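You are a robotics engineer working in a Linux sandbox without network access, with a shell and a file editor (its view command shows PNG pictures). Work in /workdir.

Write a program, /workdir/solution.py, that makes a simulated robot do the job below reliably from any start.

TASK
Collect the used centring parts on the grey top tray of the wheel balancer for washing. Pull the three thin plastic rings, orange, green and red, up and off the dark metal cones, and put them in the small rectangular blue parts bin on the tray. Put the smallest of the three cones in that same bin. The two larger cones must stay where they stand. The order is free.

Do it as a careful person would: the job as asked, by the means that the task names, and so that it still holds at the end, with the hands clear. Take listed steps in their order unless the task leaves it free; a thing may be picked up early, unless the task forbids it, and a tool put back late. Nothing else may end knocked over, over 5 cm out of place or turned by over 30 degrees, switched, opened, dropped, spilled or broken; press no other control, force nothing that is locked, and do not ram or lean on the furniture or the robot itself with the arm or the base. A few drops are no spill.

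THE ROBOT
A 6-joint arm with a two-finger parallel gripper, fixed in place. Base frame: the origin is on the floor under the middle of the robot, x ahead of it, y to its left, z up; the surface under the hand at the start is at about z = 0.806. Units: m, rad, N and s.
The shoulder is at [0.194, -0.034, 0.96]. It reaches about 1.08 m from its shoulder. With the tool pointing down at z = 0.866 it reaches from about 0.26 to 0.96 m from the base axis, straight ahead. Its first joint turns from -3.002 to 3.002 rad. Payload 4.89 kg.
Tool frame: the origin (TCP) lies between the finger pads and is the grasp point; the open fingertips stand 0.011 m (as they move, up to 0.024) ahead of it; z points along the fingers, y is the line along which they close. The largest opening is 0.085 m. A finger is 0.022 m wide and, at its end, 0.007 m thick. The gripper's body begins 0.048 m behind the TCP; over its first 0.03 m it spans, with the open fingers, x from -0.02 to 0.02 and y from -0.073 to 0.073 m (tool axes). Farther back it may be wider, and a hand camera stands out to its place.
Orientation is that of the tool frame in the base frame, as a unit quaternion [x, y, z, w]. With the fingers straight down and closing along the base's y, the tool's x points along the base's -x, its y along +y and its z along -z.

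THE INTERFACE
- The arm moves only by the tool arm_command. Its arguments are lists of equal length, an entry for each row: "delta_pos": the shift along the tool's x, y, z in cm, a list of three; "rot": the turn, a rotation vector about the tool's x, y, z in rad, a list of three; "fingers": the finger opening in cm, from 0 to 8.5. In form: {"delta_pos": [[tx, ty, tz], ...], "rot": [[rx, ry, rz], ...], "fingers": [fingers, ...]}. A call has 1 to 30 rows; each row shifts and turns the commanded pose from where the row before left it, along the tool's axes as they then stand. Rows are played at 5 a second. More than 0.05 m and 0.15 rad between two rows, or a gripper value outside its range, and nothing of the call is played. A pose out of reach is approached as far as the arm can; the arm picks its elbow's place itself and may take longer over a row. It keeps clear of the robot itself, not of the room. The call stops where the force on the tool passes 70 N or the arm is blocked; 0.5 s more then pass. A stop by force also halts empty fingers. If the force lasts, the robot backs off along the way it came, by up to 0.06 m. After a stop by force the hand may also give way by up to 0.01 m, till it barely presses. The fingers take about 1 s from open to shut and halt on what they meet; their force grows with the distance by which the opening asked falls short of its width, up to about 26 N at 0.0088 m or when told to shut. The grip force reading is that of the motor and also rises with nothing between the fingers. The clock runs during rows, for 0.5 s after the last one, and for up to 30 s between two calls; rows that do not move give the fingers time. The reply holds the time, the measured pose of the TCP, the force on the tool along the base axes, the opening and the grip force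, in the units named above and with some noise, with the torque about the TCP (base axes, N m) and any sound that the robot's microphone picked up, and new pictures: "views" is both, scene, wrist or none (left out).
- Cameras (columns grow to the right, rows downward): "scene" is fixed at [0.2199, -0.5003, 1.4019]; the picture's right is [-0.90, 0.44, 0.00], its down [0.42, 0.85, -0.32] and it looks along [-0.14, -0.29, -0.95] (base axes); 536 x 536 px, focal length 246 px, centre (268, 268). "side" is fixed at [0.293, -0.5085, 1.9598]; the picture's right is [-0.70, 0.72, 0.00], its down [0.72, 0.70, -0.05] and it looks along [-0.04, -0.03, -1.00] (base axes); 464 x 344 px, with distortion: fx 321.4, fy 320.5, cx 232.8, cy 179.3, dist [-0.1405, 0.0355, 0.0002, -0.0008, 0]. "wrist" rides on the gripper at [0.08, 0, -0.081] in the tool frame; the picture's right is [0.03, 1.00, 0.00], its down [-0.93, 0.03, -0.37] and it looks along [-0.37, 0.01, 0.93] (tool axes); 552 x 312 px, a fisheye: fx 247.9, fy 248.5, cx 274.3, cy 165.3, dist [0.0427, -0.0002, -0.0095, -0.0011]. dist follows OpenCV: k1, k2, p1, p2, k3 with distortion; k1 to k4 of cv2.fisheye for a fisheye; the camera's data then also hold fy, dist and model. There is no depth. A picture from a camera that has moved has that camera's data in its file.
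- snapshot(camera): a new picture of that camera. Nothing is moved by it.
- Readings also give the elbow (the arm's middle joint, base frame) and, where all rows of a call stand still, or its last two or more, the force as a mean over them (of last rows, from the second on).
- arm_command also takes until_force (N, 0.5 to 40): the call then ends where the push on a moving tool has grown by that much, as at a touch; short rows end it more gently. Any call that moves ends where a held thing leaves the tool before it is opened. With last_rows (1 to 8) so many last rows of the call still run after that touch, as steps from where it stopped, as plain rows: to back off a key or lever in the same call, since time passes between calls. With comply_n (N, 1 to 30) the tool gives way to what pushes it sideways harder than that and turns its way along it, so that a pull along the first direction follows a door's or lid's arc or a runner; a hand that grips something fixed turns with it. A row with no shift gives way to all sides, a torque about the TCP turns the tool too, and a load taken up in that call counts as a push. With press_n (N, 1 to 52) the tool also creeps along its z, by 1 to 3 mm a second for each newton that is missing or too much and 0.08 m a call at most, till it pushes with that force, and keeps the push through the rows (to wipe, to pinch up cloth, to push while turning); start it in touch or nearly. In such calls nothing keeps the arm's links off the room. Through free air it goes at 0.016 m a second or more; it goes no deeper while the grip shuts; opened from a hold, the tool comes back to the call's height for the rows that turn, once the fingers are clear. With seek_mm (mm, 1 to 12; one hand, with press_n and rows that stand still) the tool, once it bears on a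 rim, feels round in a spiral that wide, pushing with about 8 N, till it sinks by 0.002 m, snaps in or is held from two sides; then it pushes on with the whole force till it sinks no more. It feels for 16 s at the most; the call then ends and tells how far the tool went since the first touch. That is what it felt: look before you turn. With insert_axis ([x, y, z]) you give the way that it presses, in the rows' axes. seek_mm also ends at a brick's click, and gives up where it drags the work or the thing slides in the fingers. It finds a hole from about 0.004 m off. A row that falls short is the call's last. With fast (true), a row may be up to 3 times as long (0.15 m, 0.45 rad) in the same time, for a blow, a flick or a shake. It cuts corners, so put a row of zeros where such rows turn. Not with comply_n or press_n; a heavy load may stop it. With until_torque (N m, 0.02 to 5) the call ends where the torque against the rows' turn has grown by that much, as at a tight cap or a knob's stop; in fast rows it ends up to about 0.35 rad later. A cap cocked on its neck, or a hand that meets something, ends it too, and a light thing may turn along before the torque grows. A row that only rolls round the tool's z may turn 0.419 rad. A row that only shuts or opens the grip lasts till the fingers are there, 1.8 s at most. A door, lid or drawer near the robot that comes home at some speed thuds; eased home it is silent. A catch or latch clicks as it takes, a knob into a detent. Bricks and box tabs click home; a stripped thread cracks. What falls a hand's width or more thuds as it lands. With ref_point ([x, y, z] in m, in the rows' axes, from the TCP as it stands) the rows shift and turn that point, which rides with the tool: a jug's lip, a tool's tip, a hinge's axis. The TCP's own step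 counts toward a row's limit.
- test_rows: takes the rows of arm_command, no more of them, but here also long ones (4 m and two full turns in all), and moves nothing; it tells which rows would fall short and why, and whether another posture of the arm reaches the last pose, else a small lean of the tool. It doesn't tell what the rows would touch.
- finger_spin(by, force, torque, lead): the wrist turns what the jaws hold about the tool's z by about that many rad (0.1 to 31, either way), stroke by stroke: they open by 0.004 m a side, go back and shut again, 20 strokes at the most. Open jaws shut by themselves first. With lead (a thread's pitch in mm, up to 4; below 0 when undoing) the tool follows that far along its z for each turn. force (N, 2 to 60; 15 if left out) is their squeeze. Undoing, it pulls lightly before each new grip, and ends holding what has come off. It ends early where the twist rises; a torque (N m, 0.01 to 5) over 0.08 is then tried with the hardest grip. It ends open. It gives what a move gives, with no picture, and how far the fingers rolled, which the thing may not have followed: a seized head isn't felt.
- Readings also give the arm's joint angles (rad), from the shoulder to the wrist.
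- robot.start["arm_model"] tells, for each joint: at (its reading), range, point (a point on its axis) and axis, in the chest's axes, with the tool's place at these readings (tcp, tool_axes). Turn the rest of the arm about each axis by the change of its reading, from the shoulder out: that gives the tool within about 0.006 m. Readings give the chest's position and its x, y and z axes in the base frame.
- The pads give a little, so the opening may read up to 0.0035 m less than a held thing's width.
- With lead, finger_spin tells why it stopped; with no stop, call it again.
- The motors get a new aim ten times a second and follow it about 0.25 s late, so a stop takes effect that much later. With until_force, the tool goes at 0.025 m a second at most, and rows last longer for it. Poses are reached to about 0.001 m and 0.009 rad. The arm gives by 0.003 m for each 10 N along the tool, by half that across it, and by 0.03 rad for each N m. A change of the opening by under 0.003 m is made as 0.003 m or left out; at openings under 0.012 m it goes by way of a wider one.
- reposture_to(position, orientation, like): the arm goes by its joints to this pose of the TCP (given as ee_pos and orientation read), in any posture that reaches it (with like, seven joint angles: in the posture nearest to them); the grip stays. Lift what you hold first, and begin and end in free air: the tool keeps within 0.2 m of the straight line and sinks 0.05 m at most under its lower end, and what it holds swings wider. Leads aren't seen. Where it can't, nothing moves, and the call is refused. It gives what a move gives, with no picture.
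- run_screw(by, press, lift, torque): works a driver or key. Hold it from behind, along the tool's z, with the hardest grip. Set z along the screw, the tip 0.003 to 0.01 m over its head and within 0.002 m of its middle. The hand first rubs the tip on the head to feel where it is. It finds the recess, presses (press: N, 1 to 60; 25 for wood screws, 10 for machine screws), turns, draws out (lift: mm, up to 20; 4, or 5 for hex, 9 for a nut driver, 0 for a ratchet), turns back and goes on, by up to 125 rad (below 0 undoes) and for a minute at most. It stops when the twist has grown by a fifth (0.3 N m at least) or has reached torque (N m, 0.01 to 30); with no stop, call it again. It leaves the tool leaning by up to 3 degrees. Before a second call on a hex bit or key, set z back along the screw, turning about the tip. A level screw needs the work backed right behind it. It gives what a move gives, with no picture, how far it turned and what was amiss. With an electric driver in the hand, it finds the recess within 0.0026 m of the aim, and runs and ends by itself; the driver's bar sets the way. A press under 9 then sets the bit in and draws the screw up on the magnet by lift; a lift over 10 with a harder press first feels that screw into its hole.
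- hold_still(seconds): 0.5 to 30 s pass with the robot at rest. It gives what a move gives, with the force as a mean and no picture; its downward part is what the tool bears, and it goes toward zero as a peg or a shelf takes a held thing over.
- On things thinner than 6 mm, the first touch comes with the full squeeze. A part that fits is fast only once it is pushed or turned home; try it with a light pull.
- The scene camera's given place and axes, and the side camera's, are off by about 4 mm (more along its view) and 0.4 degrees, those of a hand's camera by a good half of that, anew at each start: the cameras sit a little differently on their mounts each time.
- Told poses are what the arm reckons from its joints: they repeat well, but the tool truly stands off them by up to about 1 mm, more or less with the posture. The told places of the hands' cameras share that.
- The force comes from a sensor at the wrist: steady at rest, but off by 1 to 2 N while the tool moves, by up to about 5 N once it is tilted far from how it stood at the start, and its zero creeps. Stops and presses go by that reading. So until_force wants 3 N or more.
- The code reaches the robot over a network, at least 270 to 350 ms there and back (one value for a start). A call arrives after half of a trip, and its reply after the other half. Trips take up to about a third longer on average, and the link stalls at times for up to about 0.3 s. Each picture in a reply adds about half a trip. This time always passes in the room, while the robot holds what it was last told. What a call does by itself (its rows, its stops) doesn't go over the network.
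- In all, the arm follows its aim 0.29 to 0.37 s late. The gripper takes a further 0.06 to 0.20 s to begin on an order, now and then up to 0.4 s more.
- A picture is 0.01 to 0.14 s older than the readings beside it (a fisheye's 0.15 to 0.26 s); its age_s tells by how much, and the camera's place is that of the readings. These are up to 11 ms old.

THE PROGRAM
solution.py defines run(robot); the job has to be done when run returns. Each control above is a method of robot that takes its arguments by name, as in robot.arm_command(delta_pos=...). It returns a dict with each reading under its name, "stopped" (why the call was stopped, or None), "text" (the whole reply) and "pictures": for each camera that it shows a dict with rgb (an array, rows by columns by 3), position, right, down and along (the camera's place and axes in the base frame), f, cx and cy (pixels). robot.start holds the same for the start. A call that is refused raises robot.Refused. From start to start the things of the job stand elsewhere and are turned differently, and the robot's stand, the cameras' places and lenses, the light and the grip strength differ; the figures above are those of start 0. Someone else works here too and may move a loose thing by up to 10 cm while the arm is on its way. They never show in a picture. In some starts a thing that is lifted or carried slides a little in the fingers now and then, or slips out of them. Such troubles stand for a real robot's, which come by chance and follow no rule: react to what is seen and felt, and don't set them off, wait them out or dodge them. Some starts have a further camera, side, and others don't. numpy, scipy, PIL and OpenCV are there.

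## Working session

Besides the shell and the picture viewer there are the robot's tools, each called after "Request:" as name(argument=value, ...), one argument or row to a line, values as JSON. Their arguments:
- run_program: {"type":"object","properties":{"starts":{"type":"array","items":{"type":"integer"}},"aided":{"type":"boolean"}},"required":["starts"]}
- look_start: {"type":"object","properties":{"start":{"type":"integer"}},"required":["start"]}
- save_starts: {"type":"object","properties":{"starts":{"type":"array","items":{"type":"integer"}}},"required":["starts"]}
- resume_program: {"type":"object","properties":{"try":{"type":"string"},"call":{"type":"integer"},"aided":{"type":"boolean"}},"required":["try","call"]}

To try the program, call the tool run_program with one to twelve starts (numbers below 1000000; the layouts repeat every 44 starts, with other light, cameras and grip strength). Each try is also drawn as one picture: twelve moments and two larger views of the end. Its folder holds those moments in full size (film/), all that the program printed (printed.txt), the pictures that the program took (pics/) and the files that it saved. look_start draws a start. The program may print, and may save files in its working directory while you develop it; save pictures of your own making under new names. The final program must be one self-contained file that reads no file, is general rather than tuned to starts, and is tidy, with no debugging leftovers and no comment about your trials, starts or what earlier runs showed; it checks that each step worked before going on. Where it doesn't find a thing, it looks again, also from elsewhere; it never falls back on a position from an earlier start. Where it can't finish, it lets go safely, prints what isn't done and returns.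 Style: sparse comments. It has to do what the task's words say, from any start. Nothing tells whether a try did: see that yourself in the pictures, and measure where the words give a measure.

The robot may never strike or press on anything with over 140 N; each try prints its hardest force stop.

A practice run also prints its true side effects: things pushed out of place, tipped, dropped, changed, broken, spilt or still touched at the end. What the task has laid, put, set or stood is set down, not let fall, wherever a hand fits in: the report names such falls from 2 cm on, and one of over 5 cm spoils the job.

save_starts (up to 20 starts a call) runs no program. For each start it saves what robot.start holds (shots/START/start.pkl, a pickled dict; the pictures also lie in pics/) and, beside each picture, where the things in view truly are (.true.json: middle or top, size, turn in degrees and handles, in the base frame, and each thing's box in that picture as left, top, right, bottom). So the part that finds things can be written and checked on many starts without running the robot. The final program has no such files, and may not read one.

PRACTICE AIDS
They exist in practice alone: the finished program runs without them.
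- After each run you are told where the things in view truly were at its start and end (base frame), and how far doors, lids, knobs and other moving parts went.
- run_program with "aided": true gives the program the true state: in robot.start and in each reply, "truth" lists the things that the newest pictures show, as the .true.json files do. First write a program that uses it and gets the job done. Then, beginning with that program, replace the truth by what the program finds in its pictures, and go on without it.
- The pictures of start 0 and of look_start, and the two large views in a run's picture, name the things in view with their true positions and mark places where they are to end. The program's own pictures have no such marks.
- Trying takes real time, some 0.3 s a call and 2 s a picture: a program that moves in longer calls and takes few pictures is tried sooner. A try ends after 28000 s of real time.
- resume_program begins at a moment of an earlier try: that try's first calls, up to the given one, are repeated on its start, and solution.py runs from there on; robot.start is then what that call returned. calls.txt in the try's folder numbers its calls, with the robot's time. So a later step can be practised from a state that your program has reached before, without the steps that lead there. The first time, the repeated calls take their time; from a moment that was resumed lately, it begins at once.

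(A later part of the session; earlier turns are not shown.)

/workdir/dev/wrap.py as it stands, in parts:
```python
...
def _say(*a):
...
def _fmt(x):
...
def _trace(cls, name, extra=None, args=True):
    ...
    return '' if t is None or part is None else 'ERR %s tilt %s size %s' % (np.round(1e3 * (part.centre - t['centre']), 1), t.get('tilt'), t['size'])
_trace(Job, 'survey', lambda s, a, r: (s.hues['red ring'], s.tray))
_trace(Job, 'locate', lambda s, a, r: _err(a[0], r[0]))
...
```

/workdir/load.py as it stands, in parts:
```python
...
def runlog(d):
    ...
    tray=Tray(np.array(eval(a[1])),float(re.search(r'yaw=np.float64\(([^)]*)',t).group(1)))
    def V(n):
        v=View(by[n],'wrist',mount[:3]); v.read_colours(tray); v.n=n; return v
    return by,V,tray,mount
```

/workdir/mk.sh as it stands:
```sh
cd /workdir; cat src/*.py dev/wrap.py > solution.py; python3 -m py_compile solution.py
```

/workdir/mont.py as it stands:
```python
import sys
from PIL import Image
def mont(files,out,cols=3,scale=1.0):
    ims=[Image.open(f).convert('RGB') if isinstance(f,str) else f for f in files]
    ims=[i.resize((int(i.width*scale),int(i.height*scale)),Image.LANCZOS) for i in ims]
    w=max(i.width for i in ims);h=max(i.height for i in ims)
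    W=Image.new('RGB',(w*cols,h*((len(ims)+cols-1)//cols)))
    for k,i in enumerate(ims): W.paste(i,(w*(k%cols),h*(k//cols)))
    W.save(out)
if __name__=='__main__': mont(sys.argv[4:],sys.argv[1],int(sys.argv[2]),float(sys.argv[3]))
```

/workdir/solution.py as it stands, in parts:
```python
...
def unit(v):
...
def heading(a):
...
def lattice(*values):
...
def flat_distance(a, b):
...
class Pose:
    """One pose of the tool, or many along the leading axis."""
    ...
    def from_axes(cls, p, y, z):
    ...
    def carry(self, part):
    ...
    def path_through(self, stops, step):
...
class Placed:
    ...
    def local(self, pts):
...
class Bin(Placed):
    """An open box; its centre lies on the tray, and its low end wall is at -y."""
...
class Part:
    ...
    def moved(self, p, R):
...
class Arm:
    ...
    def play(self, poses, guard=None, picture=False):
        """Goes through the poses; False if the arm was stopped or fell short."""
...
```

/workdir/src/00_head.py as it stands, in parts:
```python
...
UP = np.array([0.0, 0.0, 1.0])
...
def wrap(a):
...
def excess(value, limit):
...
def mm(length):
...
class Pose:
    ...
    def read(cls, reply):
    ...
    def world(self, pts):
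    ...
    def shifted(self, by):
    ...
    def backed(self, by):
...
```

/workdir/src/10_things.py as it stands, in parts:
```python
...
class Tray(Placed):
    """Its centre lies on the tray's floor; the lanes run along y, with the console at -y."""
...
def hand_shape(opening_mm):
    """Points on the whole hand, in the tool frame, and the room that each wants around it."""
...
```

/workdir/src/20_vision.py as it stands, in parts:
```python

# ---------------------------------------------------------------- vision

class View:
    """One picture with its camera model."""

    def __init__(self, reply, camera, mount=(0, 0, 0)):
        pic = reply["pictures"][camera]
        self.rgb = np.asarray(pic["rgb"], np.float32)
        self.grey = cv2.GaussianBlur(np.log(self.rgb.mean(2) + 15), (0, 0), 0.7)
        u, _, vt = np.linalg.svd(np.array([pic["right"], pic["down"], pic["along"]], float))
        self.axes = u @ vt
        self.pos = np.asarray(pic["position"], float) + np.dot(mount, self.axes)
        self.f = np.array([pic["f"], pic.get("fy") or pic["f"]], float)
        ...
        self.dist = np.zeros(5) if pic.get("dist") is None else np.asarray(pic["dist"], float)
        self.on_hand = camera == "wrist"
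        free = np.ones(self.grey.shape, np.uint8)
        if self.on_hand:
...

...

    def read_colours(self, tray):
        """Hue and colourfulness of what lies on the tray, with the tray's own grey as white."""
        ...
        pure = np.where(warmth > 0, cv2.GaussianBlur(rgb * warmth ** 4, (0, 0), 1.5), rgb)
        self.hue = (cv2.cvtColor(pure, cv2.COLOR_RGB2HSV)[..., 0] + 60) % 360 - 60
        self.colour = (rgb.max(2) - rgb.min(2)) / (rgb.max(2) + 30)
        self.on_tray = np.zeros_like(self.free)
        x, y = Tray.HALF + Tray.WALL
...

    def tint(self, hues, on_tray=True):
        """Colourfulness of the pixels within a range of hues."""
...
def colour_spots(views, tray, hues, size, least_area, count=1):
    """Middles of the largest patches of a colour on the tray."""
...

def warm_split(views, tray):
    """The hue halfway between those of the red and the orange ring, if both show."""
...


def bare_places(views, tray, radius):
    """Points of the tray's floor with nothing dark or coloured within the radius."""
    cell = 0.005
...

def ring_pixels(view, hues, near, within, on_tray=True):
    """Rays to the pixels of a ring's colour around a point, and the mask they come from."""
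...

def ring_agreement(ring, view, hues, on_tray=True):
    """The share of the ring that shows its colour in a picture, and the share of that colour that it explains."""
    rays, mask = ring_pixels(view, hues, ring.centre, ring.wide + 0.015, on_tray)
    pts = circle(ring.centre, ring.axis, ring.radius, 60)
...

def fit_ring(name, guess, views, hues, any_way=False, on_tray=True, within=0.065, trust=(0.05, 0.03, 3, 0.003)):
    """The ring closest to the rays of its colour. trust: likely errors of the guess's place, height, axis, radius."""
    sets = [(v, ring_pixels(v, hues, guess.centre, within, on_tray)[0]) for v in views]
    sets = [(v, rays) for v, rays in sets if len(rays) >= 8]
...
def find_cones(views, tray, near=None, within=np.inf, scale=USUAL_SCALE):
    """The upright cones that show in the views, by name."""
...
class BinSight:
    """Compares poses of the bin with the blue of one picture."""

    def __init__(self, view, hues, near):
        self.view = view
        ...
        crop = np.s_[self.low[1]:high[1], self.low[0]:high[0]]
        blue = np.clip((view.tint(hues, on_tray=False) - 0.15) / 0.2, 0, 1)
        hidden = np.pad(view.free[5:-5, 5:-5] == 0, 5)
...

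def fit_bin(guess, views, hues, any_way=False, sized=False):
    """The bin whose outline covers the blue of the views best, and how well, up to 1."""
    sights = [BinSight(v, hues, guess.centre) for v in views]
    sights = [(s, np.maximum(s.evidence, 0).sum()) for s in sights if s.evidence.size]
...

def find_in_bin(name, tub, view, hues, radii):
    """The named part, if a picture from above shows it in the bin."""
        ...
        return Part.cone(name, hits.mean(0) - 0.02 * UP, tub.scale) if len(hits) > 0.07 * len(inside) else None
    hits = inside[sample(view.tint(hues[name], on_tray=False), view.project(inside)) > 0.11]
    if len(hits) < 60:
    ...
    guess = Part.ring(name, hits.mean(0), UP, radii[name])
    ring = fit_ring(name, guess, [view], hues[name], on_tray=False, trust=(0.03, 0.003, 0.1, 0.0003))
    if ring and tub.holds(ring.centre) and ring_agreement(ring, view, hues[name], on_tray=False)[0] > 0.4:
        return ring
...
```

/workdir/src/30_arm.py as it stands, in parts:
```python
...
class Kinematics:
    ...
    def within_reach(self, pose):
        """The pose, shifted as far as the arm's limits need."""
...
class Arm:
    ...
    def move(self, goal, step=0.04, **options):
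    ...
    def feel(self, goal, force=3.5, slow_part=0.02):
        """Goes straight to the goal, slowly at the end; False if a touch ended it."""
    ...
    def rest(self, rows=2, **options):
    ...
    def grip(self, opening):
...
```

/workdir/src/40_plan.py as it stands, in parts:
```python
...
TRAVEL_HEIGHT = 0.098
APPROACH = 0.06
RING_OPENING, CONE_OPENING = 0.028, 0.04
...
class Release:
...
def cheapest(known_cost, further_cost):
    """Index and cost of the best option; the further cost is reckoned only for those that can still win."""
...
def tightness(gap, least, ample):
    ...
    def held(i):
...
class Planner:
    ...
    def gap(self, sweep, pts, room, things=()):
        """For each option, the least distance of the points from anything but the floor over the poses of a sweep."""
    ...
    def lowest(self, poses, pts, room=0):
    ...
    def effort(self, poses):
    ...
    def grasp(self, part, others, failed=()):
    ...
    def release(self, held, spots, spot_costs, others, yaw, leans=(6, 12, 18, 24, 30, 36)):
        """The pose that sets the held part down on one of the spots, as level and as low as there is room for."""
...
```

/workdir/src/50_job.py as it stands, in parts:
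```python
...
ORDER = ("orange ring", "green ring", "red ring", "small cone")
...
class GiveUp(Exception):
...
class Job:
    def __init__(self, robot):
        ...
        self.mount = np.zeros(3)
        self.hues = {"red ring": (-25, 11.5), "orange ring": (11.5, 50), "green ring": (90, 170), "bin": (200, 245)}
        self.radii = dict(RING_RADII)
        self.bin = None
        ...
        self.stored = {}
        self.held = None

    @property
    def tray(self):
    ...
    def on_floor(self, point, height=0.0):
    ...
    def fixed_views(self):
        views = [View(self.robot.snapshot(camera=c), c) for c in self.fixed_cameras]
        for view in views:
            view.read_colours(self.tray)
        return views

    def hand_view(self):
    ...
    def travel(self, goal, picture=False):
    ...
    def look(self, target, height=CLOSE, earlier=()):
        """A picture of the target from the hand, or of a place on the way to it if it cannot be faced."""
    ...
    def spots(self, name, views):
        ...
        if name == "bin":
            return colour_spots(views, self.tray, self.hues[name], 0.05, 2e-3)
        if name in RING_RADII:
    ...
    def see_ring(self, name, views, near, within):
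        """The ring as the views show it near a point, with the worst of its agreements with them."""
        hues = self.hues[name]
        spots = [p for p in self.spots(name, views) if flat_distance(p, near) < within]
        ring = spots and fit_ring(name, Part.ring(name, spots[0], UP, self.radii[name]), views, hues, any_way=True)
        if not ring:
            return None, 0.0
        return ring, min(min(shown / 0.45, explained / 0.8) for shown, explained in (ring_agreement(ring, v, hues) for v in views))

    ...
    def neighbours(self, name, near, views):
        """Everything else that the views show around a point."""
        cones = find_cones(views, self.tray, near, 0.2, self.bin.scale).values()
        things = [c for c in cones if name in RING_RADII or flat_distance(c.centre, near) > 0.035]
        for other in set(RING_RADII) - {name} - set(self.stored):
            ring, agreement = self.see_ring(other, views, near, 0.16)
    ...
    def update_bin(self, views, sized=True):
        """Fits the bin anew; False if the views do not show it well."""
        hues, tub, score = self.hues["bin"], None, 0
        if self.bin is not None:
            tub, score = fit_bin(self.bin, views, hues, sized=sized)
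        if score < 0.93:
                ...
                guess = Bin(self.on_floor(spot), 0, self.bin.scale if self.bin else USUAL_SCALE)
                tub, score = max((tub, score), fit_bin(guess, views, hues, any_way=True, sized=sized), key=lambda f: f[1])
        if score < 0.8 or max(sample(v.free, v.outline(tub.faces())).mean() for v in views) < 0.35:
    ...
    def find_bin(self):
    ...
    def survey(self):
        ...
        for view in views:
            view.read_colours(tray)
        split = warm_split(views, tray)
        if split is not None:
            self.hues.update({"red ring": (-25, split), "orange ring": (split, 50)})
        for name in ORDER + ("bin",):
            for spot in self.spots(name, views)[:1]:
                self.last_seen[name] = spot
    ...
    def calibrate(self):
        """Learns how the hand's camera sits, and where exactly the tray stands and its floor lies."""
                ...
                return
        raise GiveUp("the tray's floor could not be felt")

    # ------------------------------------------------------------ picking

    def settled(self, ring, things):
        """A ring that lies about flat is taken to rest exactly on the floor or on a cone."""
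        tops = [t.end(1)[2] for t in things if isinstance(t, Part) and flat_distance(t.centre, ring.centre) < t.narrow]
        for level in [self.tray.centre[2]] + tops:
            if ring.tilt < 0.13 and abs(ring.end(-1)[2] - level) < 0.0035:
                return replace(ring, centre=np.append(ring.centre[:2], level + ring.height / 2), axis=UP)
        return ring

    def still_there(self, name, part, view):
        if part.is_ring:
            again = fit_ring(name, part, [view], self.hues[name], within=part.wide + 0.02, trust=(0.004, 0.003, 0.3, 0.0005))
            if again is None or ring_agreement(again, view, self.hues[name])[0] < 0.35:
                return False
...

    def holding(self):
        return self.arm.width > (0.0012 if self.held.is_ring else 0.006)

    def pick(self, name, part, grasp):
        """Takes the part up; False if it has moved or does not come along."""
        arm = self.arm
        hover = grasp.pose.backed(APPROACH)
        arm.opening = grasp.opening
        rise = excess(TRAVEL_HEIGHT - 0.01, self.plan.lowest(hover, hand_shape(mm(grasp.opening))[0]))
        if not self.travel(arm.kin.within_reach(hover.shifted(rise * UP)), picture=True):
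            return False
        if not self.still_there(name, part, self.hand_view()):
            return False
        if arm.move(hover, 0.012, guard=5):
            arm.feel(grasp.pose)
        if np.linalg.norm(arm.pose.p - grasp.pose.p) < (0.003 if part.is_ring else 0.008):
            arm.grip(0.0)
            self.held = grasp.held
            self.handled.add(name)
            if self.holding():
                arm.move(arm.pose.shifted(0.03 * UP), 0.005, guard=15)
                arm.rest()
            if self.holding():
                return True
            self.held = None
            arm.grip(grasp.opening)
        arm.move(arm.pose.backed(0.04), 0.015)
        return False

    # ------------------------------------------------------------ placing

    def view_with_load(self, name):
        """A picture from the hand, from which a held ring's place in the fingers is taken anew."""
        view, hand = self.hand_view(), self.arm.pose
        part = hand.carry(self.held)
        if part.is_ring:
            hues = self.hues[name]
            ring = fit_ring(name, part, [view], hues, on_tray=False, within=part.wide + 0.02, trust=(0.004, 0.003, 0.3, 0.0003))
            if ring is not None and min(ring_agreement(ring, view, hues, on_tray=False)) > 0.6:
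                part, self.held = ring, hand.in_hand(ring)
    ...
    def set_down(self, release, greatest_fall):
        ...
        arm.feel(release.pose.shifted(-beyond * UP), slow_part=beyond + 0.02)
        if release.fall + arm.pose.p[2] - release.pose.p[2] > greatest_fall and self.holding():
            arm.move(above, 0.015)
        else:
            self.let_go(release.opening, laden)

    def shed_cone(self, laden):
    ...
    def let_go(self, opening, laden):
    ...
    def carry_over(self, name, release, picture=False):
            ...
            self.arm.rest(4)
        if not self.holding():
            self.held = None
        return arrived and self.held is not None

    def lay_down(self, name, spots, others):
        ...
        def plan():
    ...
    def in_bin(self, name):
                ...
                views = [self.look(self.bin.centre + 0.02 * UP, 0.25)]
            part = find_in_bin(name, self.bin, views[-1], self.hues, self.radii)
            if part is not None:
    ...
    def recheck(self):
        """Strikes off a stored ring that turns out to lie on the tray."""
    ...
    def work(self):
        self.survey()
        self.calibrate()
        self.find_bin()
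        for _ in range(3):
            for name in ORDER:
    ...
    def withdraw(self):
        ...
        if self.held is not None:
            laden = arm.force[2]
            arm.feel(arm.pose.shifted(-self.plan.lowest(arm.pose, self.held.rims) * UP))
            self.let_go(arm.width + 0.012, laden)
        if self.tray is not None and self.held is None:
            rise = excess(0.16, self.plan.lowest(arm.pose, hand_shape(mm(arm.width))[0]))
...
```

```bash
cd /workdir && cp -r src src_bak1 && python3 - <<'E'
import re
def sub(s,a,b,n=1):
    assert s.count(a)>=1,a
    if n==1: assert s.count(a)==1,(a,s.count(a))
    return s.replace(a,b)
p='src/20_vision.py'; s=open(p).read()
s=sub(s,'''# ---------------------------------------------------------------- vision

''','''# ---------------------------------------------------------------- vision

HUES = {"red ring": (-25, 12), "orange ring": (12, 50), "green ring": (90, 170), "bin": (200, 245)}
WARM_HUES = (-25, 50)


''')
s=sub(s,'''        self.on_hand = camera == "wrist"
''','''        self.camera, self.on_hand = camera, camera == "wrist"
''')
s=sub(s,'def read_colours(self, tray):','def read_colours(self, tray, warm_cast=0.0):')
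s=sub(s,'''+ 60) % 360 - 60
''','''+ 60) % 360 - 60
        self.hue[self.hue < 70] -= warm_cast
''')
a=s.index('def warm_split('); b=s.index('def bare_places(')
s=s[:a]+'''def warm_spots(views, tray):
    return colour_spots(views, tray, WARM_HUES, 0.03, 1e-4, 2)


def warm_cast(views, tray):
    """By how much a camera shifts the hue halfway between the red and the orange ring; None unless both show."""
    medians = []
    for spot in warm_spots(views, tray):
        hues = np.hstack([v.hue[ring_pixels(v, WARM_HUES, spot, 0.055)[1] > 0] for v in views])
        medians += [np.median(hues)] if len(hues) else []
    return np.mean(medians) - HUES["red ring"][1] if len(medians) == 2 and np.ptp(medians) > 9 else None


'''+s[b:]
s=sub(s,'def ring_agreement(ring, view, hues, on_tray=True):','def ring_agreement(name, ring, view, on_tray=True):')
s=sub(s,'rays, mask = ring_pixels(view, hues, ring.centre','rays, mask = ring_pixels(view, HUES[name], ring.centre')
s=sub(s,'def fit_ring(name, guess, views, hues, any_way','def fit_ring(name, guess, views, any_way')
s=sub(s,'ring_pixels(v, hues, guess.centre','ring_pixels(v, HUES[name], guess.centre')
s=sub(s,'def __init__(self, view, hues, near):','def __init__(self, view, near):')
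s=sub(s,'view.tint(hues, on_tray=False) - 0.15','view.tint(HUES["bin"], on_tray=False) - 0.15')
s=sub(s,'def fit_bin(guess, views, hues, any_way','def fit_bin(guess, views, any_way')
s=sub(s,'BinSight(v, hues, guess.centre)','BinSight(v, guess.centre)')
s=sub(s,'def find_in_bin(name, tub, view, hues, radii):','def find_in_bin(name, tub, view, radii):')
s=sub(s,'view.tint(hues[name], on_tray=False)','view.tint(HUES[name], on_tray=False)')
s=sub(s,'[view], hues[name], on_tray=False','[view], on_tray=False')
s=sub(s,'ring_agreement(ring, view, hues[name], on_tray=False)','ring_agreement(name, ring, view, on_tray=False)')
open(p,'w').write(s)

p='src/50_job.py'; s=open(p).read()
s=sub(s,'''        self.hues = {"red ring": (-25, 11.5), "orange ring": (11.5, 50), "green ring": (90, 170), "bin": (200, 245)}
''','''        self.casts = dict.fromkeys(robot.start["pictures"], 0.0)
''')
s=sub(s,'''        for view in views:
            view.read_colours(self.tray)
''','''        for view in views:
            view.read_colours(self.tray, self.casts[view.camera])
''')
s=sub(s,'''        view.read_colours(self.tray)
        if self.held''','''        view.read_colours(self.tray, self.casts["wrist"])
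        if self.held''')
s=sub(s,'self.tray, self.hues[name],','self.tray, HUES[name],',2)
s=sub(s,'''        hues = self.hues[name]
        spots = [''','''        spots = [''')
s=sub(s,'views, hues, any_way=True)\n        if not ring','views, any_way=True)\n        if not ring')
s=sub(s,'''        return ring, min(min(shown / 0.45, explained / 0.8) for shown, explained in (ring_agreement(ring, v, hues) for v in views))''',
'''        return ring, np.min(np.array([ring_agreement(name, ring, v) for v in views]) / (0.45, 0.8))''')
s=sub(s,'hues, tub, score = self.hues["bin"], None, 0','tub, score = None, 0')
s=sub(s,'views, hues, sized=sized','views, sized=sized')
s=sub(s,'fit_bin(guess, views, hues, any_way','fit_bin(guess, views, any_way')
s=sub(s,'''            view.read_colours(tray)
        split = warm_split(views, tray)
        if split is not None:
            self.hues.update({"red ring": (-25, split), "orange ring": (split, 50)})
        for name in ORDER + ("bin",):
''','''            view.read_colours(tray)
            self.casts[view.camera] = warm_cast([view], tray) or 0.0
            view.read_colours(tray, self.casts[view.camera])
        for name in HUES:
''')
s=sub(s,'[view], self.hues[name], within','[view], within')
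s=sub(s,'ring_agreement(again, view, self.hues[name])','ring_agreement(name, again, view)')
s=sub(s,'''            hues = self.hues[name]
            ring = fit_ring(name, part, [view], hues, on_tray''','''            ring = fit_ring(name, part, [view], on_tray''')
s=sub(s,'ring_agreement(ring, view, hues, on_tray=False)','ring_agreement(name, ring, view, on_tray=False)')
s=sub(s,'''        raise GiveUp("the tray's floor could not be felt")
''','''        raise GiveUp("the tray's floor could not be felt")

    def match_colours(self):
        """Shows the hand's camera both the red and the orange ring, so that it can tell them apart."""
        views = []
        known = [self.last_seen[name] for name in ("red ring", "orange ring") if name in self.last_seen]
        for place in known + list(self.tray.world(Tray.OVERVIEW)):
            views.append(self.look(place, 0.29))
            cast = warm_cast(views, self.tray)
            if cast is not None and len(views) >= len(known):
                self.casts["wrist"] = cast
                return
''')
s=sub(s,'''        self.calibrate()
''','''        self.calibrate()
        self.match_colours()
''')
s=sub(s,'''        cones = find_cones(views, self.tray, near, 0.2, self.bin.scale).values()
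        things = [c for c in cones if name''','''        cones = find_cones(views, self.tray, near, 0.2, self.bin.scale)
        self.last_seen.update({n: c.centre for n, c in cones.items() if n != name})
        things = [c for c in cones.values() if name''')
assert 'self.hues' not in s
open(p,'w').write(s)
p='dev/wrap.py'; s=open(p).read()
s=sub(s,"(s.hues['red ring'], s.tray))","(s.casts, s.tray))\n_trace(Job, 'match_colours', lambda s, a, r: {k: round(float(v), 1) for k, v in s.casts.items()})")
open(p,'w').write(s)
p='load.py'; s=open(p).read()
s=re.sub(r"HUES=\{.*\n","",s)
s=sub(s,"    def V(n):","    m=re.search(r\"match_colours.*'wrist': ([-\\d.]+)\",open(d+'/trace.txt').read()); cast=float(m.group(1)) if m else 0\n    def V(n):")
s=sub(s,"v.read_colours(tray)","v.read_colours(tray,cast)")
open(p,'w').write(s)
E
sh mk.sh; python3 tr.py runs/023_start41 runs/023_start40 | grep -A3 "slip\|left the tool" | cut -c1-1000 | tail -n 12
```

```text
#44 release Release((l12) fall 8)  #45 STOP stopped in row 5: the held thing left the tool; the commanded pose is now the measured one [0.6226, -0.6291, 0.9426] [0.4, 0.2, -0.1] #48 locate [red ring] [(t45 r41.9) [V47 V48]] ERR [1.1 -5.2 -0. ] tilt 47  #48 grasp Grasp((l35) o28 held (-2 35 18 t10 r41.9) c0.27)  #54 pick True w 0.0044 F [0.52 0.63 1.18] 
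#54 release Release((l12) fall 4)  #55 view_with_load V55 (6 30 24 t11 r41.8) w 0.0044 ERR [3.9 -2.6 10.3] tilt 9  #55 release Release((l12) fall 5)  #57 feel False off [0.1 -0.7 6.9]  #59 set_down None  #60 in_bin [red ring] True (-1 6 30 t0 r42.2)ERR [8.2 -3.3 5.8] tilt 11 
#62 locate [small cone] [(t0 r39.4) [V61 V62]] ERR [-0.3 -0.2 0.8] tilt 0  #62 grasp Grasp((l0) o40 held (-0 -26 18 t180 r39.4) c0.00)  #67 STOP stopped in row 7: the held thing left the tool; the commanded pose is now the measured one [0.1679, -0.548, 0.8789] [-0.1, 0.1, -5.7] #68 pick True w 0.0109 F [0.03 -0.06 -5.92] 
#68 release Release((l6) fall 4)  #69 STOP stopped in row 5: the held thing left the tool; the commanded pose is now the measured one [0.1764, -0.5873, 0.9568] [0.0, -0.1, 0.1] #72 locate [small cone] [(t0 r39.4) [V71 V72]] ERR [-0.3 0.1 0.9] tilt 0 (5.2s) #72 grasp Grasp((l0) o40 held (0 26 18 t180 r39.4) c0.00)  #78 pick True w 0.0190 F [-0.55 -0.25 -6.8 ] 
#78 release Release((l6) fall 4)  #79 view_with_load V79 (0 26 18 t180 r39.4) w 0.0173 ERR [1.4 -0.4 3.2] tilt 10  #79 release Release((l6) fall 4)  #81 feel False off [-0.6 -0.1 34.2]  #84 set_down None  #85 update_bin [[V85]] True Bin([0.264 -0.913 0.816] y75 s0.991) ERR [2. -0.5] -0.6  #85 in_bin [small cone] True (-9 14 58 t0 r39.7)ERR [0.3 -10.9 6.5] tilt 10 

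===== runs/023_start40
--
#60 release Release((l12) fall 7)  #61 STOP stopped in row 24: the held thing left the tool; the commanded pose is now the measured one [0.2289, -0.9082, 0.9612] [-0.2, -0.8, -1.3] #63 in_bin [small cone] True (-10 33 54 t0 r37.1)ERR [4.4 -3.2 22.4] tilt 172 
Traceback (most recent call last):
  File "<stdin>", line 111, in <module>
AssertionError
```

```bash
cd /workdir && cat > ed.py <<'E'
import re
class Ed:
    def __init__(s,p): s.p=p; s.s=open(p).read()
    def __call__(s,a,b,many=False):
        assert s.s.count(a)>=1,('missing',a)
        assert many or s.s.count(a)==1,(a,s.s.count(a))
        s.s=s.s.replace(a,b)
    def span(s,a,b,new):
        i=s.s.index(a); j=s.s.index(b,i); s.s=s.s[:i]+new+s.s[j:]
    def __enter__(s): return s
    def __exit__(s,t,*a):
        if t is None: open(s.p,'w').write(s.s)
E
python3 - <<'E'
from ed import *
with Ed('src/50_job.py') as e:
    e('''        self.hues = {"red ring": (-25, 11.5), "orange ring": (11.5, 50), "green ring": (90, 170), "bin": (200, 245)}
''','''        self.casts = dict.fromkeys(robot.start["pictures"], 0.0)
''')
    e('''        for view in views:
            view.read_colours(self.tray)
''','''        for view in views:
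            view.read_colours(self.tray, self.casts[view.camera])
''')
    e('''        view.read_colours(self.tray)
        if self.held''','''        view.read_colours(self.tray, self.casts["wrist"])
        if self.held''')
    e('self.tray, self.hues[name],','self.tray, HUES[name],',True)
    e('''        hues = self.hues[name]
        spots = [''','''        spots = [''')
    e('views, hues, any_way=True)\n        if not ring','views, any_way=True)\n        if not ring')
    e('''        return ring, min(min(shown / 0.45, explained / 0.8) for shown, explained in (ring_agreement(ring, v, hues) for v in views))''',
'''        return ring, np.min(np.array([ring_agreement(name, ring, v) for v in views]) / (0.45, 0.8))''')
    e('hues, tub, score = self.hues["bin"], None, 0','tub, score = None, 0')
    e('views, hues, sized=sized','views, sized=sized')
    e('fit_bin(guess, views, hues, any_way','fit_bin(guess, views, any_way')
    e('''            view.read_colours(tray)
        split = warm_split(views, tray)
        if split is not None:
            self.hues.update({"red ring": (-25, split), "orange ring": (split, 50)})
        for name in ORDER + ("bin",):
''','''            view.read_colours(tray)
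            self.casts[view.camera] = warm_cast([view], tray) or 0.0
            view.read_colours(tray, self.casts[view.camera])
        for name in HUES:
''')
    e('[view], self.hues[name], within','[view], within')
    e('ring_agreement(again, view, self.hues[name])','ring_agreement(name, again, view)')
    e('''            hues = self.hues[name]
            ring = fit_ring(name, part, [view], hues, on_tray''','''            ring = fit_ring(name, part, [view], on_tray''')
    e('ring_agreement(ring, view, hues, on_tray=False)','ring_agreement(name, ring, view, on_tray=False)')
    e('views[-1], self.hues, self.radii','views[-1], self.radii')
    e('''        raise GiveUp("the tray's floor could not be felt")
''','''        raise GiveUp("the tray's floor could not be felt")

    def match_colours(self):
        """Shows the hand's camera both the red and the orange ring, so that it can tell them apart."""
        views = []
        known = [self.last_seen[name] for name in ("red ring", "orange ring") if name in self.last_seen]
        for place in known + list(self.tray.world(Tray.OVERVIEW)):
            views.append(self.look(place, 0.29))
            cast = warm_cast(views, self.tray)
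            if cast is not None and len(views) >= len(known):
                self.casts["wrist"] = cast
                return
''')
    e('''        self.calibrate()
''','''        self.calibrate()
        self.match_colours()
''')
    e('''        cones = find_cones(views, self.tray, near, 0.2, self.bin.scale).values()
        things = [c for c in cones if name''','''        cones = find_cones(views, self.tray, near, 0.2, self.bin.scale)
        self.last_seen.update({n: c.centre for n, c in cones.items() if n not in self.last_seen})
        things = [c for c in cones.values() if name''')
    e.span('    def holding(self):','    # ------------------------------------------------------------ placing','''    def holding(self):
        """Whether the part is still in the fingers. A cone whose wall has become thinner there has slid down."""
        part, width = self.held, self.arm.width
        if width < (0.0012 if part.is_ring else 0.006):
            self.held = None
        elif not part.is_ring and width < self.grip_width - 0.003:
            slid = min((self.grip_width - width) / (part.wide - part.narrow), 0.55) * part.height
            self.held, self.grip_width = replace(part, centre=part.centre + (0, 0, slid)), width
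        return self.held is not None

    def pick(self, name, part, grasp):
        """Takes the part up; False if it has moved or does not come along."""
        arm = self.arm
        hover = grasp.pose.backed(APPROACH)
        arm.opening = grasp.opening
        rise = excess(TRAVEL_HEIGHT - 0.01, self.plan.lowest(hover, hand_shape(mm(grasp.opening))[0]))
        if not self.travel(arm.kin.within_reach(hover.shifted(rise * UP)), picture=True):
            return False
        if not self.still_there(name, part, self.hand_view()):
            return False
        if arm.move(hover, 0.012, guard=5):
            arm.feel(grasp.pose)
        if np.linalg.norm(arm.pose.p - grasp.pose.p) < (0.003 if part.is_ring else 0.008):
            arm.grip(0.0)
            self.held, self.grip_width = grasp.held, arm.width
            self.handled.add(name)
            if self.holding():
                arm.move(arm.pose.shifted(0.03 * UP), 0.005, guard=15)
                arm.rest()
                if self.holding() and self.held is not grasp.held:
                    self.put_down_here()
            if self.held is not None:
                return True
            arm.grip(grasp.opening)
        arm.move(arm.pose.backed(0.04), 0.015)
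        return False

''')
    e('''        self.held = None

    @property''','''        self.held, self.grip_width = None, 0.0

    @property''')
    e('''        if release.fall + arm.pose.p[2] - release.pose.p[2] > greatest_fall and self.holding():
            arm.move(above, 0.015)
        else:
            self.let_go(release.opening, laden)
''','''        if self.holding() and release.fall + arm.pose.p[2] - release.pose.p[2] < greatest_fall:
            self.let_go(release.opening, laden)
        else:
            arm.move(above, 0.015)

    def put_down_here(self):
        arm, laden = self.arm, self.arm.force[2]
        arm.feel(arm.pose.shifted(-(self.plan.lowest(arm.pose, self.held.rims) + 0.003) * UP))
        self.let_go(arm.width + 0.012, laden)
''')
    e('''        if not self.holding():
            self.held = None
        return arrived and self.held is not None
''','''        return self.holding() and arrived
''')
    e('''            laden = arm.force[2]
            arm.feel(arm.pose.shifted(-self.plan.lowest(arm.pose, self.held.rims) * UP))
            self.let_go(arm.width + 0.012, laden)
''','''            self.put_down_here()
''')
    assert 'self.hues' not in e.s
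with Ed('dev/wrap.py') as e:
    e("(s.hues['red ring'], s.tray))","(s.casts, s.tray))\n_trace(Job, 'match_colours', lambda s, a, r: {k: round(float(v), 1) for k, v in s.casts.items()})\n_trace(Job, 'put_down_here')\n_trace(Job, 'shed_cone')")
with Ed('load.py') as e:
    e.s=re.sub(r"HUES=\{.*\n","",e.s)
    e("    def V(n):","    m=re.search(r\"match_colours.*'wrist': ([-\\d.]+)\",open(d+'/trace.txt').read()); cast=float(m.group(1)) if m else 0\n    def V(n):")
    e("v.read_colours(tray)","v.read_colours(tray,cast)")
E
sh mk.sh; cat dev/sab.py
```

```text
# ---- deliberate drops of the cone
ORDER = ("small cone",)
_place = Job.place
_drops = [0]
def _sab(self, name, fall):
    if self.held is not None and _drops[0] < 4:
        k = _drops[0]; _drops[0] += 1
        rng = np.random.default_rng(int(1e4 * self.tray.centre[0]) + k)
        here = self.tray.local(self.arm.pose.p)
        if k in (0, 2):
            target = self.tray.world([Tray.DIVIDERS[0] + rng.choice([-1, 1]) * rng.uniform(0.005, 0.03), rng.uniform(0, 0.2), 0])
        else:
            c = [self.bin.world([sx * 0.062, y, 0]) for sx in (-1, 1) for y in (0.0, 0.04)] + [self.bin.world([0, 0.09, 0])]
            target = max(c, key=lambda p: min(self.tray.wall_distance(p + 0.02 * UP + 0.06 * unit(p - self.bin.centre)), 0.06) - 0.1 * np.linalg.norm(p[:2]) + rng.uniform(0, 0.005))
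        part = self.arm.pose.carry(self.held)
        goal = self.arm.pose.shifted((target - part.centre) * [1, 1, 0])
        goal = goal.shifted((TRAVEL_HEIGHT - self.plan.lowest(goal, self.held.rims)) * UP)
        self.travel(self.arm.kin.within_reach(goal))
        self.last_seen[name] = self.on_floor(self.arm.pose.carry(self.held).centre, 0.02)
        self.arm.grip(self.arm.width + 0.016); self.held = None
        _say('DROPPED', k)
        return
    return _place(self, name, fall)
Job.place = _sab
```

```bash
cd /workdir && python3 - <<'E'
from ed import *
with Ed('src/40_plan.py') as e:
    e.s+='''
    def drag(self, tub, home, contents):
        """Poses that slide the bin to another place by a pinch on one of its high walls; None if there are none."""
        wall, along, pitch, flip = lattice(np.arange(3) * np.pi / 2, np.linspace(-0.6, 0.6, 7),
                                           np.radians(np.arange(-40, 41, 10)), (-1, 1)).T[..., None]
        normal, tangent = heading(wall[:, 0]), heading(wall[:, 0] + np.pi / 2)
        z = tangent * np.sin(pitch) - UP * np.cos(pitch)
        rim = tub.scale * (normal + along * tangent + UP) * np.append(Bin.HALF - Bin.WALL / 2, Bin.HEIGHT)
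        pinches = Pose.from_axes(rim - 0.005 * z, flip * normal, z)
        shift, spin = home.centre - tub.centre, wrap(home.yaw - tub.yaw)
        stations = [Placed(tub.centre + t * shift, tub.yaw + t * spin) for t in np.linspace(0, 1, 12)]
        way = [Pose(s.world(pinches.p), s.axes @ pinches.R) for s in stations]
        cost = np.mean([self.effort(p) for p in way + [way[0].backed(APPROACH)]], 0) + 0.3 * along[:, 0] ** 2
        pts, room = hand_shape(mm(WALL_OPENING))

        def crowding(ids):
            gaps = self.gap([p[ids] for p in way], pts, room), self.gap([way[0][ids]], pts, room, contents + [tub])
            return tightness(np.minimum(*gaps), 0.001, 0.008)

        best, _ = cheapest(cost, crowding)
        return None if best is None else [p[best] for p in way]
'''
    e('RING_OPENING, CONE_OPENING = 0.028, 0.04','RING_OPENING, CONE_OPENING, WALL_OPENING = 0.028, 0.04, 0.018')
with Ed('src/50_job.py') as e:
    e('''        self.bin = None
''','''        self.bin = self.bin_home = None
''')
    e('''        if width < (0.0012 if part.is_ring else 0.006):
            self.held = None
''','''        if width < (0.0012 if part.is_ring else 0.006):
            self.held = None
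            if not part.is_ring and self.bin_home is None:
                self.bin_home = self.bin
''')
    e('''    def work(self):''','''    def bin_shoved(self):
        home = self.bin_home or self.bin
        return flat_distance(home.centre, self.bin.centre) > 0.03 or abs(wrap(home.yaw - self.bin.yaw)) > 0.35

    def restore_bin(self):
        """Slides the bin back to where it stood before the cone slipped out of the hand."""
        arm = self.arm
        contents = [p.moved(self.bin.centre, self.bin.axes) for p in self.stored.values()]
        way = self.plan.drag(self.bin, self.bin_home, contents)
        arm.opening = WALL_OPENING
        if way is None or not self.travel(way[0].backed(APPROACH)):
            return
        if arm.feel(way[0]):
            arm.grip(0.0)
            arm.play(arm.pose.path_through(way[1:], 0.005), guard=15)
            arm.grip(WALL_OPENING)
        arm.move(arm.pose.backed(0.04), 0.01)
        self.last_seen["bin"] = self.on_floor(arm.pose.p, 0.04)
        self.find_bin()

    def work(self):''')
    e('''            self.recheck()
            if len(self.stored) == len(ORDER):
                return
''','''            if self.bin_shoved():
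                self.restore_bin()
            self.recheck()
            if len(self.stored) == len(ORDER) and not self.bin_shoved():
                return
        if self.bin_shoved():
            raise GiveUp("the bin was pushed aside and could not be slid back")
''')
with Ed('dev/wrap.py') as e:
    e("_trace(Job, 'shed_cone')","_trace(Job, 'shed_cone')\n_trace(Job, 'restore_bin', lambda s, a, r: _fmt([s.bin, s.bin_home]))")
open('dev/sab.py','w').write('''

# ---- deliberate drops of the cone
ORDER = ("orange ring", "small cone")
_place = Job.place
_drops = [0]
def _sab(self, name, fall):
    if self.held is not None and not self.held.is_ring and _drops[0] < 1:
        k = _drops[0]; _drops[0] += 1
        rng = np.random.default_rng(int(1e4 * self.tray.centre[0]) + k)
        part = self.arm.pose.carry(self.held)
        d = unit(self.bin.local(part.centre) * [1, 1, 0])
        edge = 1 / np.max(abs(d[:2]) / (Bin.HALF * self.bin.scale))
        target = self.bin.world(d * (edge + rng.uniform(-0.015, 0.03)))
        goal = self.arm.pose.shifted((target - part.centre) * [1, 1, 0])
        goal = goal.shifted((TRAVEL_HEIGHT - self.plan.lowest(goal, self.held.rims)) * UP)
        self.travel(self.arm.kin.within_reach(goal))
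        self.last_seen[name] = self.on_floor(self.arm.pose.carry(self.held).centre, 0.02)
        self.arm.grip(self.arm.width + 0.016); self.arm.grip(0.0); self.holding()
        _say('DROPPED', k)
        return
    return _place(self, name, fall)
Job.place = _sab
''')
E
cat src/*.py dev/wrap.py dev/sab.py > solution.py; python3 -m py_compile solution.py
```

```text
(no output)
```

Request:
run_program(
  starts=[43,67,70,73,76,83],
  aided=true,
)

```text
start 43: the program ran to its end; ended at 211 s after 66 calls; force stops 0; side effects: none; picture: runs/027_start43/film.png
truly, at the start (base frame, m): hub ring middle [0.364, -0.737, 0.854], turned -83.0 degrees; blue weight bin top [0.138, -0.907, 0.809], turned 142.0 degrees; hub ring middle [0.648, -0.601, 0.854], turned 35.0 degrees; hub ring middle [0.122, -0.574, 0.854], turned 152.0 degrees; blue weight bin middle [0.138, -0.907, 0.842], turned 142.0 degrees; eighty millimetre centring cone middle [0.131, -0.569, 0.828], turned 74.0 degrees; one hundred millimetre centring cone middle [0.371, -0.738, 0.828], turned -170.0 degrees; one hundred twenty millimetre centring cone middle [0.653, -0.608, 0.828], turned -63.0 degrees
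truly, at the end (base frame, m): hub ring middle [0.364, -0.737, 0.854], turned -83.0 degrees; blue weight bin top [0.138, -0.906, 0.809], turned 142.0 degrees; hub ring middle [0.648, -0.601, 0.854], turned 35.0 degrees; hub ring middle [0.122, -0.952, 0.813], turned -166.0 degrees; blue weight bin middle [0.138, -0.906, 0.842], turned 142.0 degrees; eighty millimetre centring cone middle [0.132, -0.901, 0.831], turned -79.0 degrees; one hundred millimetre centring cone middle [0.371, -0.738, 0.828], turned -170.0 degrees; one hundred twenty millimetre centring cone middle [0.653, -0.608, 0.828], turned -63.0 degrees; wide wheel balancer clamp switch middle [0.347, -1.122, 0.866], turned to -0.0 degrees (shut 0.0, open 90.0); wide wheel balancer stop button middle [0.477, -1.133, 0.886], slid to -0.0 (shut 0.0, open 0.004); wide wheel balancer shaft middle [-0.128, -0.75, 0.706], turned to -0.0 degrees (shut 0.0, open 360.0)
truly, parts that move: wide wheel balancer shaft turns from 0 (shut) to 360 (open) degrees: -0 at the start, -0 to -0 on the way, -0 at the end; wide wheel balancer distance arm slides from 0 (shut) to 180 (open) mm: -0 at the start, -0 to -0 on the way, -0 at the end; wide wheel balancer clamp switch turns from 0 (shut) to 90 (open) degrees: -0 at the start, -0 to -0 on the way, -0 at the end; wide wheel balancer stop button slides from 0 (shut) to 4 (open) mm: -0 at the start, -0 to -0 on the way, -0 at the end; wide wheel balancer start button slides from 0 (shut) to 4 (open) mm: -0 at the start, -0 to -0 on the way, -0 at the end
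The three rings and the small cone are in the bin.

start 67: the program ran to its end; ended at 202 s after 64 calls; force stops 0; side effects: none; picture: runs/027_start67/film.png
truly, at the start (base frame, m): hub ring middle [0.401, -0.76, 0.807], turned -129.0 degrees; blue weight bin top [0.158, -0.754, 0.805], turned -77.0 degrees; hub ring middle [0.647, -0.396, 0.85], turned 22.0 degrees; hub ring middle [0.158, -0.559, 0.807], turned -31.0 degrees; blue weight bin middle [0.158, -0.754, 0.838], turned -77.0 degrees; eighty millimetre centring cone middle [0.222, -0.628, 0.824], turned 40.0 degrees; one hundred millimetre centring cone middle [0.359, -0.679, 0.824], turned 106.0 degrees; one hundred twenty millimetre centring cone middle [0.652, -0.393, 0.824], turned -51.0 degrees; wide wheel balancer distance arm middle [0.058, -0.312, 0.805], slid to -0.0 (shut 0.0, open 0.18)
truly, at the end (base frame, m): hub ring middle [0.401, -0.76, 0.807], turned -129.0 degrees; blue weight bin top [0.157, -0.753, 0.805], turned -76.0 degrees; hub ring middle [0.647, -0.396, 0.85], turned 22.0 degrees; blue weight bin middle [0.157, -0.753, 0.838], turned -76.0 degrees; eighty millimetre centring cone middle [0.123, -0.75, 0.841], turned -100.0 degrees; one hundred millimetre centring cone middle [0.359, -0.679, 0.824], turned 106.0 degrees; one hundred twenty millimetre centring cone middle [0.652, -0.393, 0.824], turned -51.0 degrees; wide wheel balancer shaft middle [-0.112, -0.664, 0.702], turned to -0.0 degrees (shut 0.0, open 360.0); wide wheel balancer clamp switch middle [0.358, -1.043, 0.862], turned to -0.0 degrees (shut 0.0, open 90.0)
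truly, parts that move: wide wheel balancer distance arm slides from 0 (shut) to 180 (open) mm: -0 at the start, -0 to -0 on the way, -0 at the end; wide wheel balancer shaft turns from 0 (shut) to 360 (open) degrees: -0 at the start, -0 to -0 on the way, -0 at the end; wide wheel balancer clamp switch turns from 0 (shut) to 90 (open) degrees: -0 at the start, -0 to -0 on the way, -0 at the end; wide wheel balancer stop button slides from 0 (shut) to 4 (open) mm: -0 at the start, -0 to -0 on the way, -0 at the end; wide wheel balancer start button slides from 0 (shut) to 4 (open) mm: -0 at the start, -0 to -0 on the way, -0 at the end
The three rings and the small cone are in the bin.

start 70: the program ran to its end; ended at 207 s after 67 calls; force stops 0; side effects: none; picture: runs/027_start70/film.png
truly, at the start (base frame, m): hub ring middle [0.478, -0.415, 0.831], turned 94.0 degrees; blue weight bin top [0.238, -0.605, 0.808], turned -8.0 degrees; hub ring middle [0.798, -0.417, 0.854], turned 145.0 degrees; hub ring middle [0.252, -0.431, 0.81], turned -14.0 degrees; blue weight bin middle [0.238, -0.605, 0.841], turned -8.0 degrees; eighty millimetre centring cone middle [0.325, -0.41, 0.827], turned 145.0 degrees; one hundred millimetre centring cone middle [0.447, -0.443, 0.827], turned -26.0 degrees; one hundred twenty millimetre centring cone middle [0.805, -0.434, 0.827], turned 76.0 degrees
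truly, at the end (base frame, m): hub ring middle [0.478, -0.415, 0.831], turned 94.0 degrees; blue weight bin top [0.236, -0.61, 0.808], turned -8.0 degrees; hub ring middle [0.798, -0.417, 0.854], turned 145.0 degrees; hub ring middle [0.215, -0.654, 0.813], turned -98.0 degrees; blue weight bin middle [0.236, -0.61, 0.841], turned -8.0 degrees; eighty millimetre centring cone middle [0.231, -0.645, 0.84], turned -14.0 degrees; one hundred millimetre centring cone middle [0.447, -0.443, 0.827], turned -26.0 degrees; one hundred twenty millimetre centring cone middle [0.805, -0.434, 0.827], turned 76.0 degrees; wide wheel balancer distance arm middle [0.099, -0.307, 0.808], slid to -0.0 (shut 0.0, open 0.18)
truly, parts that move: wide wheel balancer distance arm slides from 0 (shut) to 180 (open) mm: -0 at the start, -0 to -0 on the way, -0 at the end; wide wheel balancer shaft turns from 0 (shut) to 360 (open) degrees: -0 at the start, -0 to -0 on the way, -0 at the end
The three rings and the small cone are in the bin.

start 73: the program ran to its end; ended at 202 s after 65 calls; force stops 0; side effects: none; picture: runs/027_start73/film.png
truly, at the start (base frame, m): hub ring middle [0.417, -0.671, 0.807], turned -112.0 degrees; blue weight bin top [0.192, -0.79, 0.805], turned 129.0 degrees; hub ring middle [0.685, -0.425, 0.851], turned -151.0 degrees; hub ring middle [0.234, -0.65, 0.807], turned -177.0 degrees; blue weight bin middle [0.192, -0.79, 0.839], turned 129.0 degrees; eighty millimetre centring cone middle [0.156, -0.591, 0.824], turned -157.0 degrees; one hundred millimetre centring cone middle [0.502, -0.608, 0.824], turned 113.0 degrees; one hundred twenty millimetre centring cone middle [0.696, -0.43, 0.824], turned 136.0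 degrees
truly, at the end (base frame, m): hub ring middle [0.417, -0.671, 0.807], turned -112.0 degrees; blue weight bin top [0.194, -0.787, 0.805], turned 129.0 degrees; hub ring middle [0.685, -0.425, 0.851], turned -151.0 degrees; hub ring middle [0.239, -0.775, 0.81], turned -79.0 degrees; blue weight bin middle [0.194, -0.787, 0.839], turned 129.0 degrees; eighty millimetre centring cone middle [0.221, -0.766, 0.837], turned -127.0 degrees; one hundred millimetre centring cone middle [0.502, -0.608, 0.824], turned 113.0 degrees; one hundred twenty millimetre centring cone middle [0.696, -0.43, 0.824], turned 136.0 degrees; wide wheel balancer clamp switch middle [0.409, -1.09, 0.862], turned to -0.0 degrees (shut 0.0, open 90.0); wide wheel balancer shaft middle [-0.089, -0.749, 0.702], turned to -0.0 degrees (shut 0.0, open 360.0)
truly, parts that move: wide wheel balancer distance arm slides from 0 (shut) to 180 (open) mm: -0 at the start, -0 to -0 on the way, -0 at the end; wide wheel balancer shaft turns from 0 (shut) to 360 (open) degrees: -0 at the start, -0 to -0 on the way, -0 at the end; wide wheel balancer clamp switch turns from 0 (shut) to 90 (open) degrees: -0 at the start, -0 to -0 on the way, -0 at the end; wide wheel balancer stop button slides from 0 (shut) to 4 (open) mm: -0 at the start, -0 to -0 on the way, -0 at the end; wide wheel balancer start button slides from 0 (shut) to 4 (open) mm: -0 at the start, -0 to -0 on the way, -0 at the end
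The three rings and the small cone are in the bin.

start 76: the program ran to its end; ended at 240 s after 70 calls; force stops 0; side effects: none; picture: runs/027_start76/film.png
truly, at the start (base frame, m): hub ring middle [0.509, -0.63, 0.864], turned 130.0 degrees; blue weight bin top [0.23, -0.773, 0.82], turned -92.0 degrees; hub ring middle [0.66, -0.415, 0.864], turned 149.0 degrees; hub ring middle [0.109, -0.336, 0.822], turned -20.0 degrees; blue weight bin middle [0.23, -0.773, 0.852], turned -92.0 degrees; eighty millimetre centring cone middle [0.166, -0.329, 0.838], turned 99.0 degrees; one hundred millimetre centring cone middle [0.507, -0.628, 0.838], turned 26.0 degrees; one hundred twenty millimetre centring cone middle [0.664, -0.426, 0.838], turned 52.0 degrees
truly, at the end (base frame, m): hub ring middle [0.509, -0.63, 0.864], turned 130.0 degrees; blue weight bin top [0.231, -0.772, 0.82], turned -92.0 degrees; hub ring middle [0.66, -0.415, 0.864], turned 149.0 degrees; hub ring middle [0.191, -0.756, 0.825], turned 18.0 degrees; blue weight bin middle [0.231, -0.772, 0.852], turned -92.0 degrees; eighty millimetre centring cone middle [0.194, -0.77, 0.857], turned 89.0 degrees; one hundred millimetre centring cone middle [0.507, -0.628, 0.838], turned 26.0 degrees; one hundred twenty millimetre centring cone middle [0.664, -0.426, 0.838], turned 52.0 degrees; wide wheel balancer clamp switch middle [0.409, -1.017, 0.877], turned to -0.0 degrees (shut 0.0, open 90.0); wide wheel balancer stop button middle [0.539, -1.019, 0.897], slid to -0.0 (shut 0.0, open 0.004); wide wheel balancer start button middle [0.609, -1.017, 0.897], slid to -0.0 (shut 0.0, open 0.004)
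truly, parts that move: wide wheel balancer distance arm slides from 0 (shut) to 180 (open) mm: -0 at the start, -0 to -0 on the way, -0 at the end; wide wheel balancer clamp switch turns from 0 (shut) to 90 (open) degrees: -0 at the start, -0 to -0 on the way, -0 at the end; wide wheel balancer stop button slides from 0 (shut) to 4 (open) mm: -0 at the start, -0 to -0 on the way, -0 at the end; wide wheel balancer start button slides from 0 (shut) to 4 (open) mm: -0 at the start, -0 to -0 on the way, -0 at the end; wide wheel balancer shaft turns from 0 (shut) to 360 (open) degrees: -0 at the start, -0 to -0 on the way, -0 at the end
The three rings and the small cone are in the bin.

start 83: the program ran to its end; ended at 164 s after 55 calls; force stops 0; side effects: none; picture: runs/027_start83/film.png
truly, at the start (base frame, m): hub ring middle [0.366, -0.512, 0.81], turned 115.0 degrees; blue weight bin top [0.147, -0.778, 0.808], turned -150.0 degrees; hub ring middle [0.661, -0.447, 0.854], turned 41.0 degrees; hub ring middle [0.198, -0.551, 0.81], turned 157.0 degrees; blue weight bin middle [0.147, -0.778, 0.841], turned -150.0 degrees; eighty millimetre centring cone middle [0.118, -0.554, 0.827], turned -139.0 degrees; one hundred millimetre centring cone middle [0.458, -0.525, 0.827], turned 64.0 degrees; one hundred twenty millimetre centring cone middle [0.646, -0.445, 0.827], turned -35.0 degrees; wide wheel balancer shaft middle [-0.147, -0.687, 0.705], turned to -0.0 degrees (shut 0.0, open 360.0)
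truly, at the end (base frame, m): hub ring middle [0.366, -0.512, 0.81], turned 115.0 degrees; blue weight bin top [0.147, -0.778, 0.808], turned -150.0 degrees; hub ring middle [0.661, -0.447, 0.854], turned 41.0 degrees; blue weight bin middle [0.147, -0.778, 0.841], turned -150.0 degrees; eighty millimetre centring cone middle [0.13, -0.751, 0.84], turned -118.0 degrees; one hundred millimetre centring cone middle [0.458, -0.525, 0.827], turned 64.0 degrees; one hundred twenty millimetre centring cone middle [0.646, -0.445, 0.827], turned -35.0 degrees; wide wheel balancer shaft middle [-0.147, -0.687, 0.705], turned to -0.0 degrees (shut 0.0, open 360.0); wide wheel balancer clamp switch middle [0.317, -1.073, 0.865], turned to -0.0 degrees (shut 0.0, open 90.0)
truly, parts that move: wide wheel balancer shaft turns from 0 (shut) to 360 (open) degrees: -0 at the start, -0 to -0 on the way, -0 at the end; wide wheel balancer distance arm slides from 0 (shut) to 180 (open) mm: -0 at the start, -0 to -0 on the way, -0 at the end; wide wheel balancer clamp switch turns from 0 (shut) to 90 (open) degrees: -0 at the start, -0 to -0 on the way, -0 at the end; wide wheel balancer stop button slides from 0 (shut) to 4 (open) mm: -0 at the start, -0 to -0 on the way, -0 at the end
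The three rings and the small cone are in the bin.
```

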